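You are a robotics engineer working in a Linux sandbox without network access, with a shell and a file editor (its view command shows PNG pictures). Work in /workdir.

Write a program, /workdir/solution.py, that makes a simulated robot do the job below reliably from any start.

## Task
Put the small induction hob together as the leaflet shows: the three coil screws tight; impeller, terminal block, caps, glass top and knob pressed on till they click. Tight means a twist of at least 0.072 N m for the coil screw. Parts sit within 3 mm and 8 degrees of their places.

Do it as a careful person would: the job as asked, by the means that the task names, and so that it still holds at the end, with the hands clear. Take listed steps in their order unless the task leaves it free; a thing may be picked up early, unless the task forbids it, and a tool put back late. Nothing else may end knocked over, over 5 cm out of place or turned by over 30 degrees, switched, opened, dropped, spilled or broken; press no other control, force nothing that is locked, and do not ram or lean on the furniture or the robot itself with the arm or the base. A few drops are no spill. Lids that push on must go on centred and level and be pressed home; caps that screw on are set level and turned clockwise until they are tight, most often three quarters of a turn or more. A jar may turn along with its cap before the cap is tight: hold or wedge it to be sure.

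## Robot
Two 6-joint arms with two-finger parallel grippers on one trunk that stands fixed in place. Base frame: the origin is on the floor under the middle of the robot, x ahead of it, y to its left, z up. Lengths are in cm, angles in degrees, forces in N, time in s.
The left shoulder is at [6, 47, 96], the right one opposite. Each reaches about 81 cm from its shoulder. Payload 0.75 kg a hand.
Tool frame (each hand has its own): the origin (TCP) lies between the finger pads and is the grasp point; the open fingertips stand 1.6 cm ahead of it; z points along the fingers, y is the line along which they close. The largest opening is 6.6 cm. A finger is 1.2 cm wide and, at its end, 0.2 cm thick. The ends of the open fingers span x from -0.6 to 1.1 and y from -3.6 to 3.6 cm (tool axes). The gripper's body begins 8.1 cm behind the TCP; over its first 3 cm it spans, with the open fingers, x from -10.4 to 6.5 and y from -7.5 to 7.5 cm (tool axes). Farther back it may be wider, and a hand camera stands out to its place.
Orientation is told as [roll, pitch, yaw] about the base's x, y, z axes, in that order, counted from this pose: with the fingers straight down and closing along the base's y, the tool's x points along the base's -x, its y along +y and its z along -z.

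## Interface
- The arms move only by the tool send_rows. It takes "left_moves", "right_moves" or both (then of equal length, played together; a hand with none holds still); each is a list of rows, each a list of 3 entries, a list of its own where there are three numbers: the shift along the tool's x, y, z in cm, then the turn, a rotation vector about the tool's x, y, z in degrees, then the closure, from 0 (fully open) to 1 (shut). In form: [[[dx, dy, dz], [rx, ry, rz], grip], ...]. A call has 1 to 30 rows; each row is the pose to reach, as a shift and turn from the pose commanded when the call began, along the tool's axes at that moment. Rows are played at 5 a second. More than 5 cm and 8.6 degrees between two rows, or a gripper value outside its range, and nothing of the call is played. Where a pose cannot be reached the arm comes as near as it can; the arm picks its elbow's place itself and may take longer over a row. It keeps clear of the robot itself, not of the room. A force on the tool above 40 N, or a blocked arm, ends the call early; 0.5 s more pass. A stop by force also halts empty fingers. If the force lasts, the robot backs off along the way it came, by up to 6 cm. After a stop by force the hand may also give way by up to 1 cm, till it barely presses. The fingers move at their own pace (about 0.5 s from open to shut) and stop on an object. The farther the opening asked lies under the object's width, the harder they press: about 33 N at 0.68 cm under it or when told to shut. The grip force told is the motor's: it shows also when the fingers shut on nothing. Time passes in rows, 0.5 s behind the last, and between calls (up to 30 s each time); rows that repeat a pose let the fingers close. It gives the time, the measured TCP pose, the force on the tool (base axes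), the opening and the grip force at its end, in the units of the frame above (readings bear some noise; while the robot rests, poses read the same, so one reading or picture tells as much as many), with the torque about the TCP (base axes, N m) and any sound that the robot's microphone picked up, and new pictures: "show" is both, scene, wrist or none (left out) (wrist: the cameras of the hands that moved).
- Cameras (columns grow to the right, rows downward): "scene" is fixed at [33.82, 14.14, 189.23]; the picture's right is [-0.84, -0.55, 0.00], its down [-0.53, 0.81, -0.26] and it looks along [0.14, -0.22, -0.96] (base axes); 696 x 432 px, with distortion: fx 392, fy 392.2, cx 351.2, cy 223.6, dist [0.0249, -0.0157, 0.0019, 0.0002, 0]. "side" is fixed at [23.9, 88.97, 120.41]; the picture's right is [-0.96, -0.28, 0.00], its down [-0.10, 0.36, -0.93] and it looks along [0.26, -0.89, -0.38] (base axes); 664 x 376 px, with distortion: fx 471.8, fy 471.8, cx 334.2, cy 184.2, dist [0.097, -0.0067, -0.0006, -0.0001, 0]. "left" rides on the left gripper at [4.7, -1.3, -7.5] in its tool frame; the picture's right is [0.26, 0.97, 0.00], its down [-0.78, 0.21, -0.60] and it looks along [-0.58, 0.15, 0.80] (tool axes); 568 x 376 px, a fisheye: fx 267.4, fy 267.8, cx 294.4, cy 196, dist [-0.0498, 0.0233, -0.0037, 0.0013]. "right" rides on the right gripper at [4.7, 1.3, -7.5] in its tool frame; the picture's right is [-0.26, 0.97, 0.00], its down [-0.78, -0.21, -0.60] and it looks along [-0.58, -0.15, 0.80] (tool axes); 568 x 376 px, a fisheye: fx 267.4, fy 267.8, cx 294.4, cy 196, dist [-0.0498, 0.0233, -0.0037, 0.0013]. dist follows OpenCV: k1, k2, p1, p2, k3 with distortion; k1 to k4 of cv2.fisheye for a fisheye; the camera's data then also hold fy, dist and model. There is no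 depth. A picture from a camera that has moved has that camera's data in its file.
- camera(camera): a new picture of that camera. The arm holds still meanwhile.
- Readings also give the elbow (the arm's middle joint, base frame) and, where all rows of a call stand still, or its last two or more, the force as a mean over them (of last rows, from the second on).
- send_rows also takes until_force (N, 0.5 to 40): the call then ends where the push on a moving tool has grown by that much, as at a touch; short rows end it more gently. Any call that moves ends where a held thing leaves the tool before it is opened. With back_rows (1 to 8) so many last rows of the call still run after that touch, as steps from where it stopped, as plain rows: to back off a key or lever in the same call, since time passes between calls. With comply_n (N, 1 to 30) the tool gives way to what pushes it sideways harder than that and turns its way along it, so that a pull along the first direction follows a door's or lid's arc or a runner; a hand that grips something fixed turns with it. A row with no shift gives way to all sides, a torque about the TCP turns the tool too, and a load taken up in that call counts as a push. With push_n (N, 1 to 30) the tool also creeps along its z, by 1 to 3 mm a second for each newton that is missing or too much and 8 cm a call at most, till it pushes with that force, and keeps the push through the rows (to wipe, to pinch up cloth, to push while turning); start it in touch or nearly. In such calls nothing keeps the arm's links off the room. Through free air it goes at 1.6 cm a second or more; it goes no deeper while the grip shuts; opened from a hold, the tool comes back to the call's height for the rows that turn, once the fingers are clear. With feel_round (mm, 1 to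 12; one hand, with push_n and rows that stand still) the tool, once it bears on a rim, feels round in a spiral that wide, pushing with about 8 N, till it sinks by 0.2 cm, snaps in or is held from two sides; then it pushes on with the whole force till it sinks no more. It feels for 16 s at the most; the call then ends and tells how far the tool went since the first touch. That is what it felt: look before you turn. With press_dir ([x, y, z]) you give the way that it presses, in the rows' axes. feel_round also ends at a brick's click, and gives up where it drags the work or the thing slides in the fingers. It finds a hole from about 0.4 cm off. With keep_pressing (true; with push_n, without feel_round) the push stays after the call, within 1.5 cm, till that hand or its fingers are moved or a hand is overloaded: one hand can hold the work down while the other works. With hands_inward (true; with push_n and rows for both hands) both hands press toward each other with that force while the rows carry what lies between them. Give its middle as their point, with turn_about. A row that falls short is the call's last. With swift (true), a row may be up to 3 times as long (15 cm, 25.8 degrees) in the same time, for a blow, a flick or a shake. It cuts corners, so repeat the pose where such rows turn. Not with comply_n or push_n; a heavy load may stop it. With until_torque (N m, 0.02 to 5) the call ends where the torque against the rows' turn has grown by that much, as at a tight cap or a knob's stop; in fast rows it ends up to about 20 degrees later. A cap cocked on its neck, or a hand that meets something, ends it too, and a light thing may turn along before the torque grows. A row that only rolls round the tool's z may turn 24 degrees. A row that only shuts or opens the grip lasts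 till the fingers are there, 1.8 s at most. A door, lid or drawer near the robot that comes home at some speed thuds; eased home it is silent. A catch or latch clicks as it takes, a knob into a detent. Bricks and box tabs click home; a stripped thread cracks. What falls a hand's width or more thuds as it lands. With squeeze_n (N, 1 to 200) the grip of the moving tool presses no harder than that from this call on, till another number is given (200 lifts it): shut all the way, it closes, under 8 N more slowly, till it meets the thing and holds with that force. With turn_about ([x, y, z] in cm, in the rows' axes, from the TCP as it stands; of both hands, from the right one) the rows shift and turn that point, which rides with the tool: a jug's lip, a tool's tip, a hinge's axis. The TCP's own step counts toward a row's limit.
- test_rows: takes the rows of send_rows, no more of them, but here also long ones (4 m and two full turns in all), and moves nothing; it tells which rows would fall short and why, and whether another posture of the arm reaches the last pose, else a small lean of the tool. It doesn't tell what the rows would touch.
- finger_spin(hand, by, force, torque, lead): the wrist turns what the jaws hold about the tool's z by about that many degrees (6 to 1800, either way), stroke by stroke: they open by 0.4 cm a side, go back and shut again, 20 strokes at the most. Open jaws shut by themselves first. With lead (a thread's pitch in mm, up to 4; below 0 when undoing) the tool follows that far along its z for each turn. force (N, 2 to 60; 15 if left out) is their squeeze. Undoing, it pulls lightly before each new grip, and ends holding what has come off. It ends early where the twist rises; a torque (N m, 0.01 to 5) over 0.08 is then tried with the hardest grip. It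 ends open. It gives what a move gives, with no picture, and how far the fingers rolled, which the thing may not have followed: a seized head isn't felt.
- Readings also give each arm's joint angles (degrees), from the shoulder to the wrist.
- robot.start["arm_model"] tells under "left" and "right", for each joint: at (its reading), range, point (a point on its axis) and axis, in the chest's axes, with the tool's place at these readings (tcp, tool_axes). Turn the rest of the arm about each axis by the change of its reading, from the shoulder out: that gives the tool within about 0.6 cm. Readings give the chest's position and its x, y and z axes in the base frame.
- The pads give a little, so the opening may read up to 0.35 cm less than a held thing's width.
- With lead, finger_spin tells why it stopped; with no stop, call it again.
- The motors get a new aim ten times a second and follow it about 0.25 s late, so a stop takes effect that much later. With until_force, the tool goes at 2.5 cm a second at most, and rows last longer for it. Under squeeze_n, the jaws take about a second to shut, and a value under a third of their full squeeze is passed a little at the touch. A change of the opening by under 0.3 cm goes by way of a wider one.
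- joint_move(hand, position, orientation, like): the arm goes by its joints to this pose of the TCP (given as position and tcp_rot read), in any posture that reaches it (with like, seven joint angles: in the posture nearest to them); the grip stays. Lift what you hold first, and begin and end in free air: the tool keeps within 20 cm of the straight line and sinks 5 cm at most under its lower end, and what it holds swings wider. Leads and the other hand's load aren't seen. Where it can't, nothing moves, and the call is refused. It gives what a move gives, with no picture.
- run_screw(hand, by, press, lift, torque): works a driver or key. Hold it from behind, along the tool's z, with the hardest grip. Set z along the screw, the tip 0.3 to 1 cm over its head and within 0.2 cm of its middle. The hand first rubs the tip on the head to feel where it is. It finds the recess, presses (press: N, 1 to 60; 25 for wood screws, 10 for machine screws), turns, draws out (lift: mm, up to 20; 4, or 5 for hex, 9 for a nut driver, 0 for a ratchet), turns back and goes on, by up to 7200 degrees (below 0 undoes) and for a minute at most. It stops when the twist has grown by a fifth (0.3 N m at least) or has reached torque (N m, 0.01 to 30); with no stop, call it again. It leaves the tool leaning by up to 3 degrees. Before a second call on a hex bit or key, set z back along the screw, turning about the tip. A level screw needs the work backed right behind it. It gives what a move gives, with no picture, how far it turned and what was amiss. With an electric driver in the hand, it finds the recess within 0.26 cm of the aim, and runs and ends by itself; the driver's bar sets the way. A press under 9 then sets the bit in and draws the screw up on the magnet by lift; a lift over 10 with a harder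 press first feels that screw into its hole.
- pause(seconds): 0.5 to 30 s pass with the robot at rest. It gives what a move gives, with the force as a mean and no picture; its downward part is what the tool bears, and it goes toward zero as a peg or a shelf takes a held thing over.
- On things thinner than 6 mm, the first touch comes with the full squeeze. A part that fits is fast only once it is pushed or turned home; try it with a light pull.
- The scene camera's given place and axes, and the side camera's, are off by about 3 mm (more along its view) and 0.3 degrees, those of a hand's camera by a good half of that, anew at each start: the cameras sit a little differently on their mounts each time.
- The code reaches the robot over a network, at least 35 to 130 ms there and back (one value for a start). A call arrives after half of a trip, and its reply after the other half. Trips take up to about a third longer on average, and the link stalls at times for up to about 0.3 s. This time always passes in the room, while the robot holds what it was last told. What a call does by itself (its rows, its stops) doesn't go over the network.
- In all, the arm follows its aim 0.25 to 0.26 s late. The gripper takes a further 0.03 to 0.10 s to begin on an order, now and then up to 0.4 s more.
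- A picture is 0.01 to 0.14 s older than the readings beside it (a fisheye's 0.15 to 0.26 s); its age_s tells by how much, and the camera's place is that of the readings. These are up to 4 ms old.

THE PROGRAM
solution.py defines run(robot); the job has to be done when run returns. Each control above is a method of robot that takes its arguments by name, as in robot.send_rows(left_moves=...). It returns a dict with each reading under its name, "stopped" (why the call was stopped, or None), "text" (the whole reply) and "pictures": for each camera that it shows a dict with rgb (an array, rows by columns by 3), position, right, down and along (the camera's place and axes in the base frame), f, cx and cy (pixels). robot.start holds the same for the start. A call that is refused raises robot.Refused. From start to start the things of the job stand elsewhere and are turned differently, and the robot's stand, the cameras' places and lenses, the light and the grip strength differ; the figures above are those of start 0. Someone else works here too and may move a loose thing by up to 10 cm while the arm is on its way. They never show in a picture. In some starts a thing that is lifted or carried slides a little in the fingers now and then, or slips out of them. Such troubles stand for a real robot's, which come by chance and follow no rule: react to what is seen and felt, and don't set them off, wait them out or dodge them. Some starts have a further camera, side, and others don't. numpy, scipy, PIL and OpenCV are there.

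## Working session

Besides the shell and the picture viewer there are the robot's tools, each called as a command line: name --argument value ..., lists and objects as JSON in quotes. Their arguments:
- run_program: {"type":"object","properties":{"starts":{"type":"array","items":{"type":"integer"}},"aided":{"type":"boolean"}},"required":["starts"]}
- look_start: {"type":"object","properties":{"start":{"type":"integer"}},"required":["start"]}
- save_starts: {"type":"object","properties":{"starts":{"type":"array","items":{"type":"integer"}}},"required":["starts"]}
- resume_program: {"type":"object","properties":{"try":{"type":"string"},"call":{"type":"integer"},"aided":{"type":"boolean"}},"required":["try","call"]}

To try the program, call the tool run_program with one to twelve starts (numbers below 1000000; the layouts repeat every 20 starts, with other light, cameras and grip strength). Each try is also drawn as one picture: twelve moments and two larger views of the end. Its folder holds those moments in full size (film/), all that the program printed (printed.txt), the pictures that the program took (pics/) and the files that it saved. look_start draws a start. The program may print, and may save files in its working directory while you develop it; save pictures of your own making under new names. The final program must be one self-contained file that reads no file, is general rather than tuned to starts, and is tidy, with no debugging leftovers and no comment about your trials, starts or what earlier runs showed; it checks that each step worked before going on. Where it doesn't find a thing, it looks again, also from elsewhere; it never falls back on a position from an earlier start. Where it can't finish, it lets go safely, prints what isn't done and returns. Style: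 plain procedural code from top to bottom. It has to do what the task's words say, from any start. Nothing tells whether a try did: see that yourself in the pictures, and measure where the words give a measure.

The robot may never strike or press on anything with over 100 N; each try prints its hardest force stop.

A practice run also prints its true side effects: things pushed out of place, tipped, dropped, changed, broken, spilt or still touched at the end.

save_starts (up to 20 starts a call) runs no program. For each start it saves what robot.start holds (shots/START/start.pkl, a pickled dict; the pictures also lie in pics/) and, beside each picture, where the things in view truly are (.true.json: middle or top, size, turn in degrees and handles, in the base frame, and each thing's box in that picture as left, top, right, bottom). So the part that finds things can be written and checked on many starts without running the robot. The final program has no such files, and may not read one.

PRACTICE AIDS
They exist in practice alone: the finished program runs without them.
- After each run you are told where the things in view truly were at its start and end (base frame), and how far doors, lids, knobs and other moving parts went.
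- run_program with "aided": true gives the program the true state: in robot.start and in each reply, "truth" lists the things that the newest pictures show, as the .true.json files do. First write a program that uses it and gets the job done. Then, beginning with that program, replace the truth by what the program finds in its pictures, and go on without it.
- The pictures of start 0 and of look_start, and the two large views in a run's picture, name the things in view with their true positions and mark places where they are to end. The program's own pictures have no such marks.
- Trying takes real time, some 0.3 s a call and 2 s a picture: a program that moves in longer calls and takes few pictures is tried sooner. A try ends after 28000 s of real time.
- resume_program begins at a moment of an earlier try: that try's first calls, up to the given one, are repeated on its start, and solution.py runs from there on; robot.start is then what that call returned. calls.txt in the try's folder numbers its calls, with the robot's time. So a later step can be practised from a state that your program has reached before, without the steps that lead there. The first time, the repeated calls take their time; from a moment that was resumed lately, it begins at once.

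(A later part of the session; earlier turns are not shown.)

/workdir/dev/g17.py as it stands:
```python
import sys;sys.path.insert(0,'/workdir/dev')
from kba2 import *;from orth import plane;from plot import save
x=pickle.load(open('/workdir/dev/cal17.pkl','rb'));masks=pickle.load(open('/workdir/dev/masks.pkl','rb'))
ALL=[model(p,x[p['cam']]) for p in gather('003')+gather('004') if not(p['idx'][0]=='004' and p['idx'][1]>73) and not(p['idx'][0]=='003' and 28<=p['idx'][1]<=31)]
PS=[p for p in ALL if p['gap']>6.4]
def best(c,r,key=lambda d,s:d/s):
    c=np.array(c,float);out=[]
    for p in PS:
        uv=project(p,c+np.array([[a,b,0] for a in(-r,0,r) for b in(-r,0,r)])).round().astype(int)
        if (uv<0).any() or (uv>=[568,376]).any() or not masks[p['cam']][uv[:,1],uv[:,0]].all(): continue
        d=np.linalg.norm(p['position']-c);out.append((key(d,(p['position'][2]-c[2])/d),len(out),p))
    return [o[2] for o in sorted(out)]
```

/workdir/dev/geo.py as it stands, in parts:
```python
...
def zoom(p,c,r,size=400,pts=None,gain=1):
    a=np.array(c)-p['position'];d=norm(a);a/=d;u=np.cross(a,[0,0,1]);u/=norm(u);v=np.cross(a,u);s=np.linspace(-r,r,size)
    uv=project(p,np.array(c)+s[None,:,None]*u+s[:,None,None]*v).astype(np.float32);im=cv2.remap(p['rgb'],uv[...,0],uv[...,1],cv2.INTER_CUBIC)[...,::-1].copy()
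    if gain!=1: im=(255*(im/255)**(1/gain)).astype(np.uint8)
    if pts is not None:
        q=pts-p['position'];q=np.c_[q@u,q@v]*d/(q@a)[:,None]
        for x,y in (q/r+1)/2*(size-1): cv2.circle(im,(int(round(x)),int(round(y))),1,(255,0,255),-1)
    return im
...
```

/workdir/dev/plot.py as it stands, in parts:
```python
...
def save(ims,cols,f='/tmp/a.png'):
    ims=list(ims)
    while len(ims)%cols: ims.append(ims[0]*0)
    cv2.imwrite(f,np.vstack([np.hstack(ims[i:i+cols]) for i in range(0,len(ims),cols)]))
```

View /tmp/a.png

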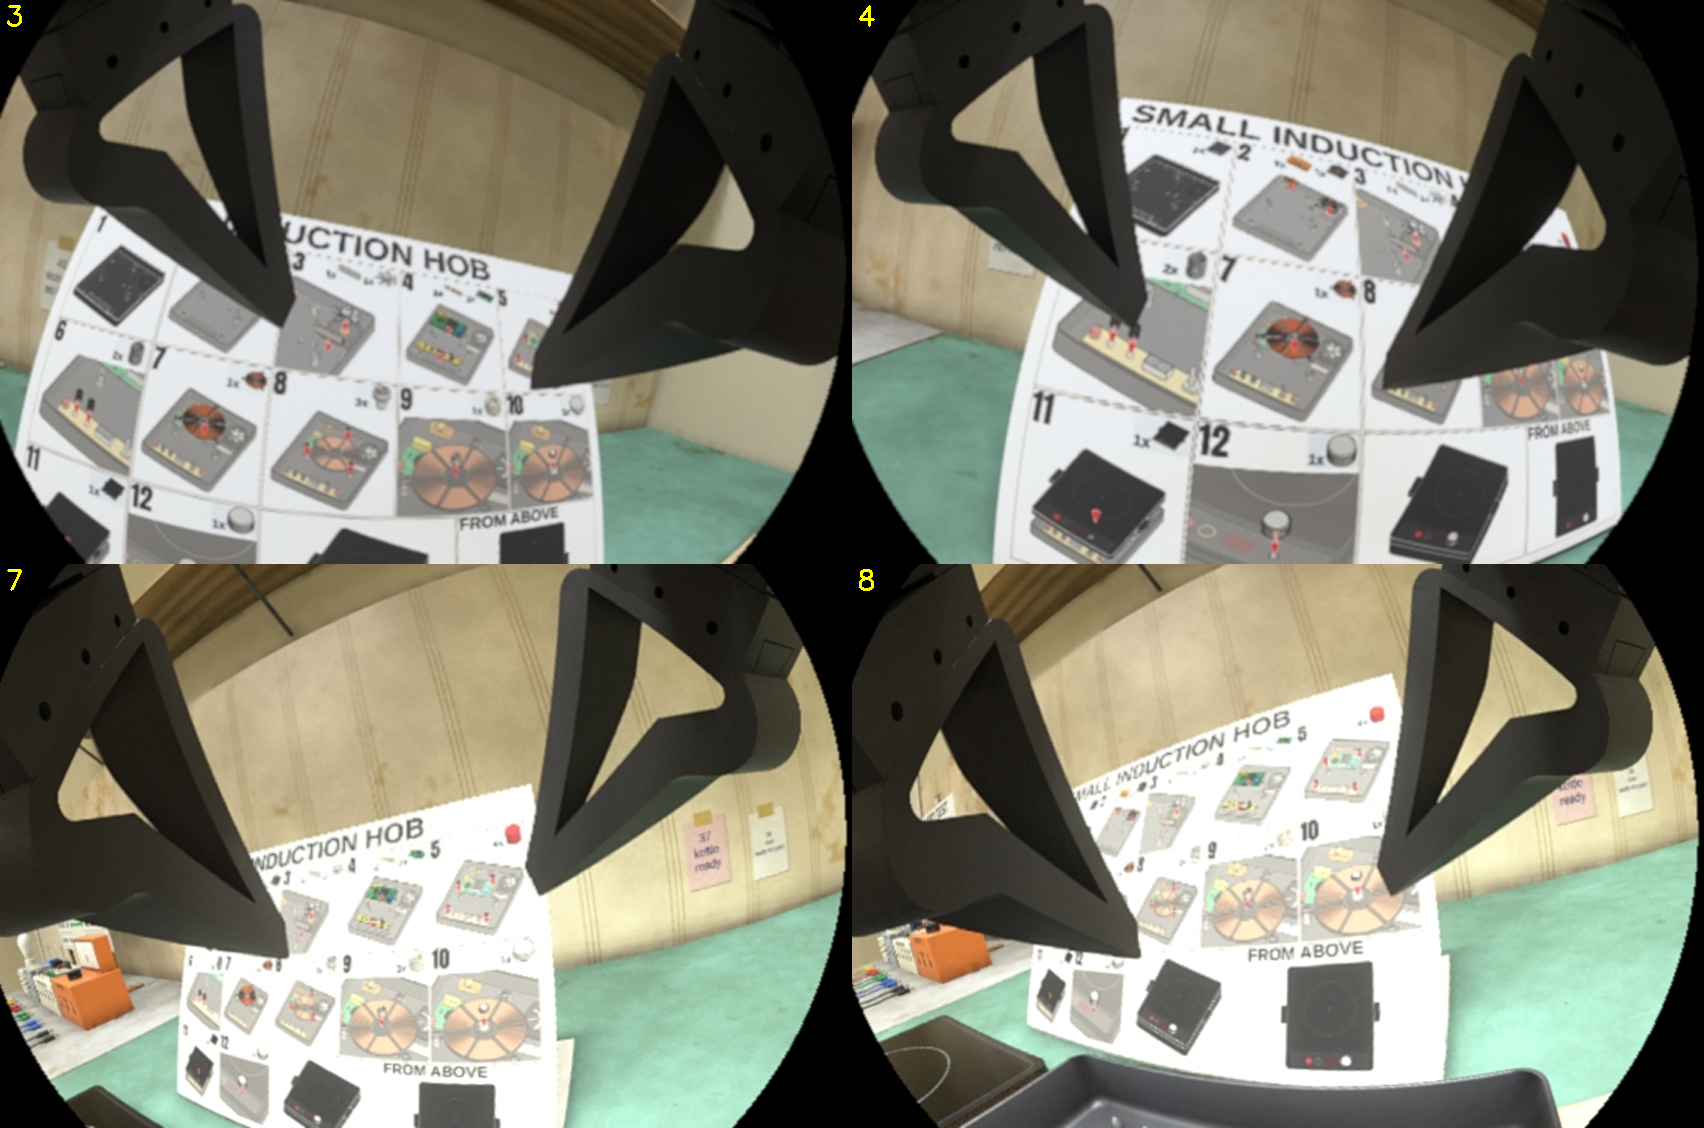

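View /tmp/b.png

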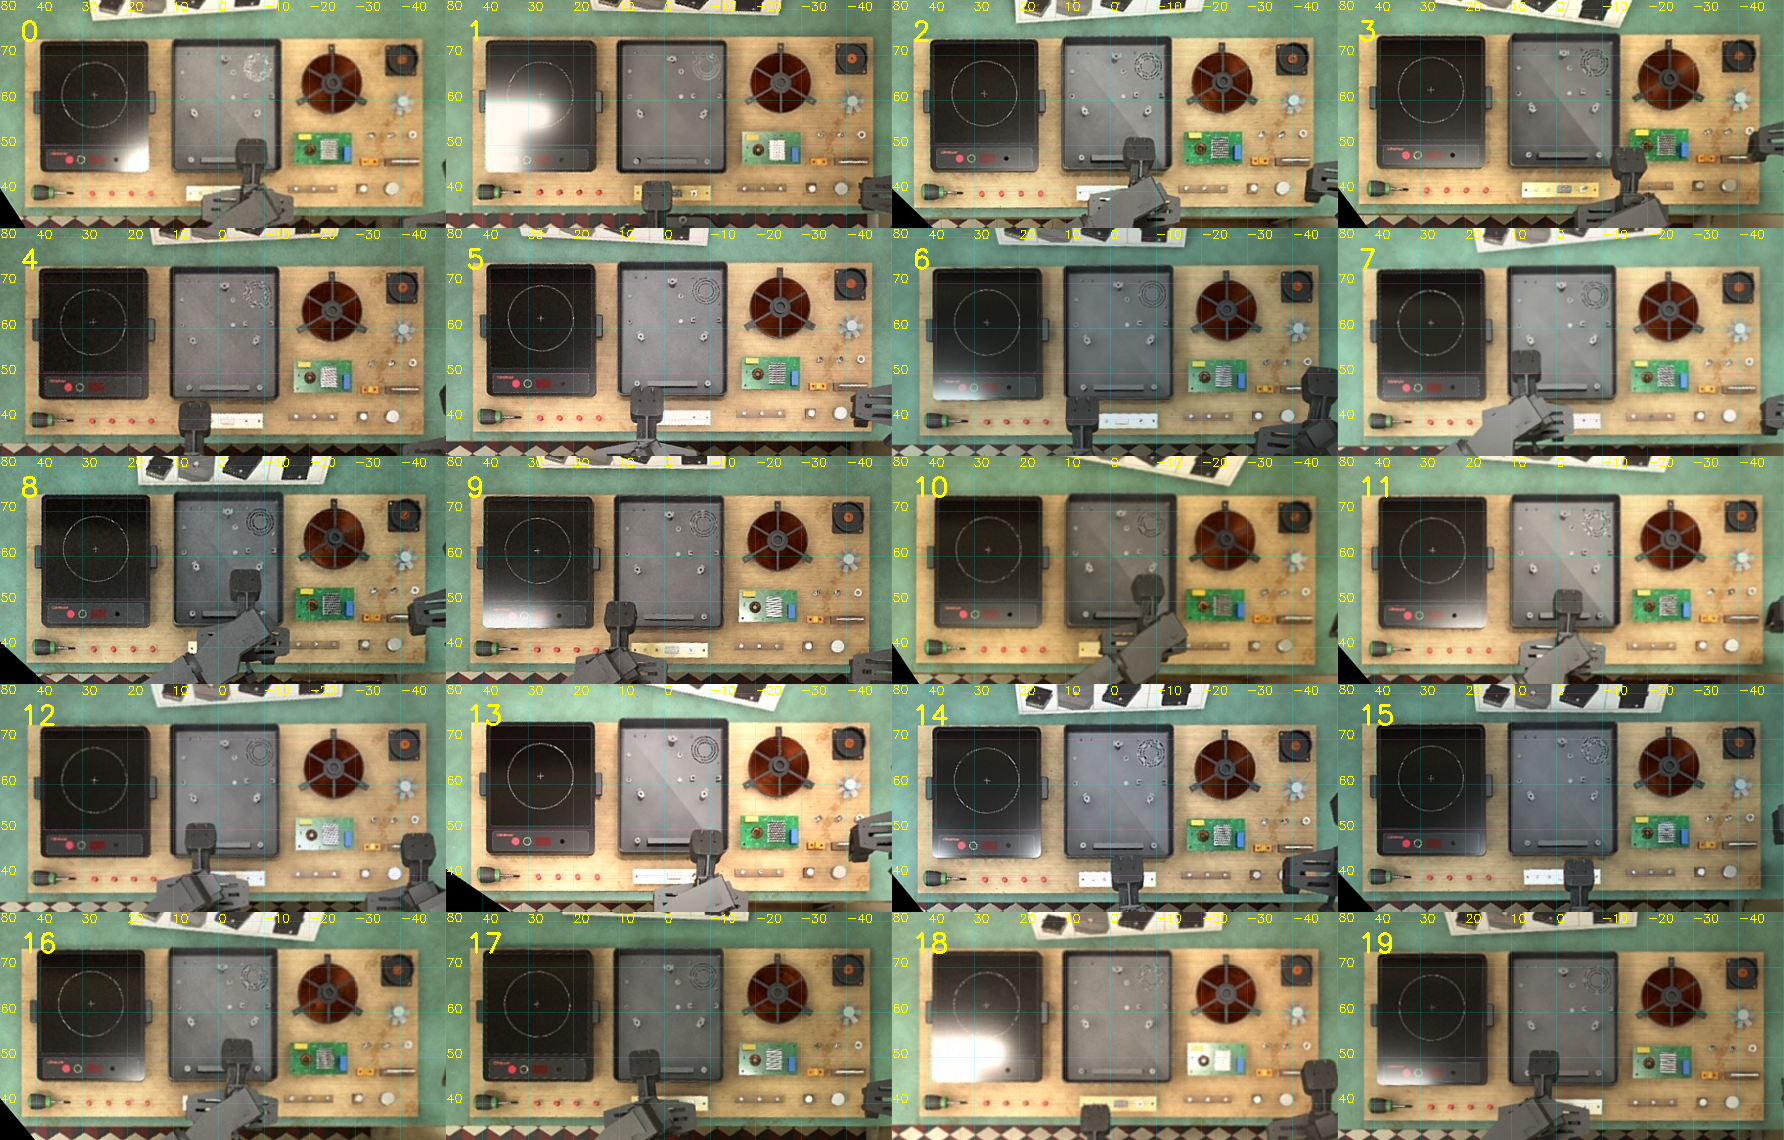

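```bash
cd /workdir && cat > /tmp/z.py <<'E'
import sys;sys.path.insert(0,'/workdir/dev')
from g17 import *;from geo import zoom
ims=[]
for c,r in [((60.3,-41.5,76),3.3),((69.8,-41.5,76),4.8),((40.8,-21.5,76),1.3),((52.8,-39,76),1.4),((40.8,-32.5,76),1.7),((52.8,-43.5,76),1.4)]:
    b=best(c,r*.6);l=best(c,r*.6,key=lambda d,s:d*(s+.1)**1.5)
    for p in (b[0],l[0],l[1]): ims.append(zoom(p,np.array(c)+(-.1,.23,0),r,300,gain=1.5))
save(ims,6)
E
python /tmp/z.py; cat dev/e9.py
```

```text
def run(robot):
    begin(robot);rng=np.random.default_rng(0)
    try:
        S['v']=0;P={'right':[63.5,-37,83],'left':[64.8,40,83.5]}
        for h in P: p=np.add(P[h],[-6,0,10]);sync(h,p,tool(h,p,0));go(h,P[h],tool(h,P[h],0))
        B={h:ik(h,*CMD[h]) for h in P};e=np.eye(6)
        W=np.array([.6,0,0,1,1,0])
        pats={'rep':(W,[-1.6,-1.6,0,0,0,0]),'still':(W*0,[0,0,0]),'tiny':(W,[0]),'roll':(e[5],[-4,0]),'taper':(W,[-1.6,-1.6,-.8,-.4,-.2,-.1,-.05,0]),'waist':(e[0],[-1,0])}
        for n,(u,A) in pats.items():
            E={h:[] for h in P}
            for k in range(12):
                d=rng.uniform(-.2,.2,6)*(u!=0);ps={h:[fk(h,B[h]+d+u*a) for a in A] for h in P}
                r=robot.send_rows(**{h+'_moves':rows(h,ps[h]) for h in P})
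                for h in P: CMD[h]=ps[h][-1]
                note(r,n)
                for h in P: E[h].append(np.r_[read(h)[0]-CMD[h][0],ik(h,*read(h))-ik(h,*CMD[h])])
            for h in P: print(n,h[0],np.mean(E[h],0)[3:].round(2),np.std(E[h][1:],0).round(2),np.std([d[h+'_ft_force'][0] for d in LOG[-11:]]).round(1))
    finally: finish()
```

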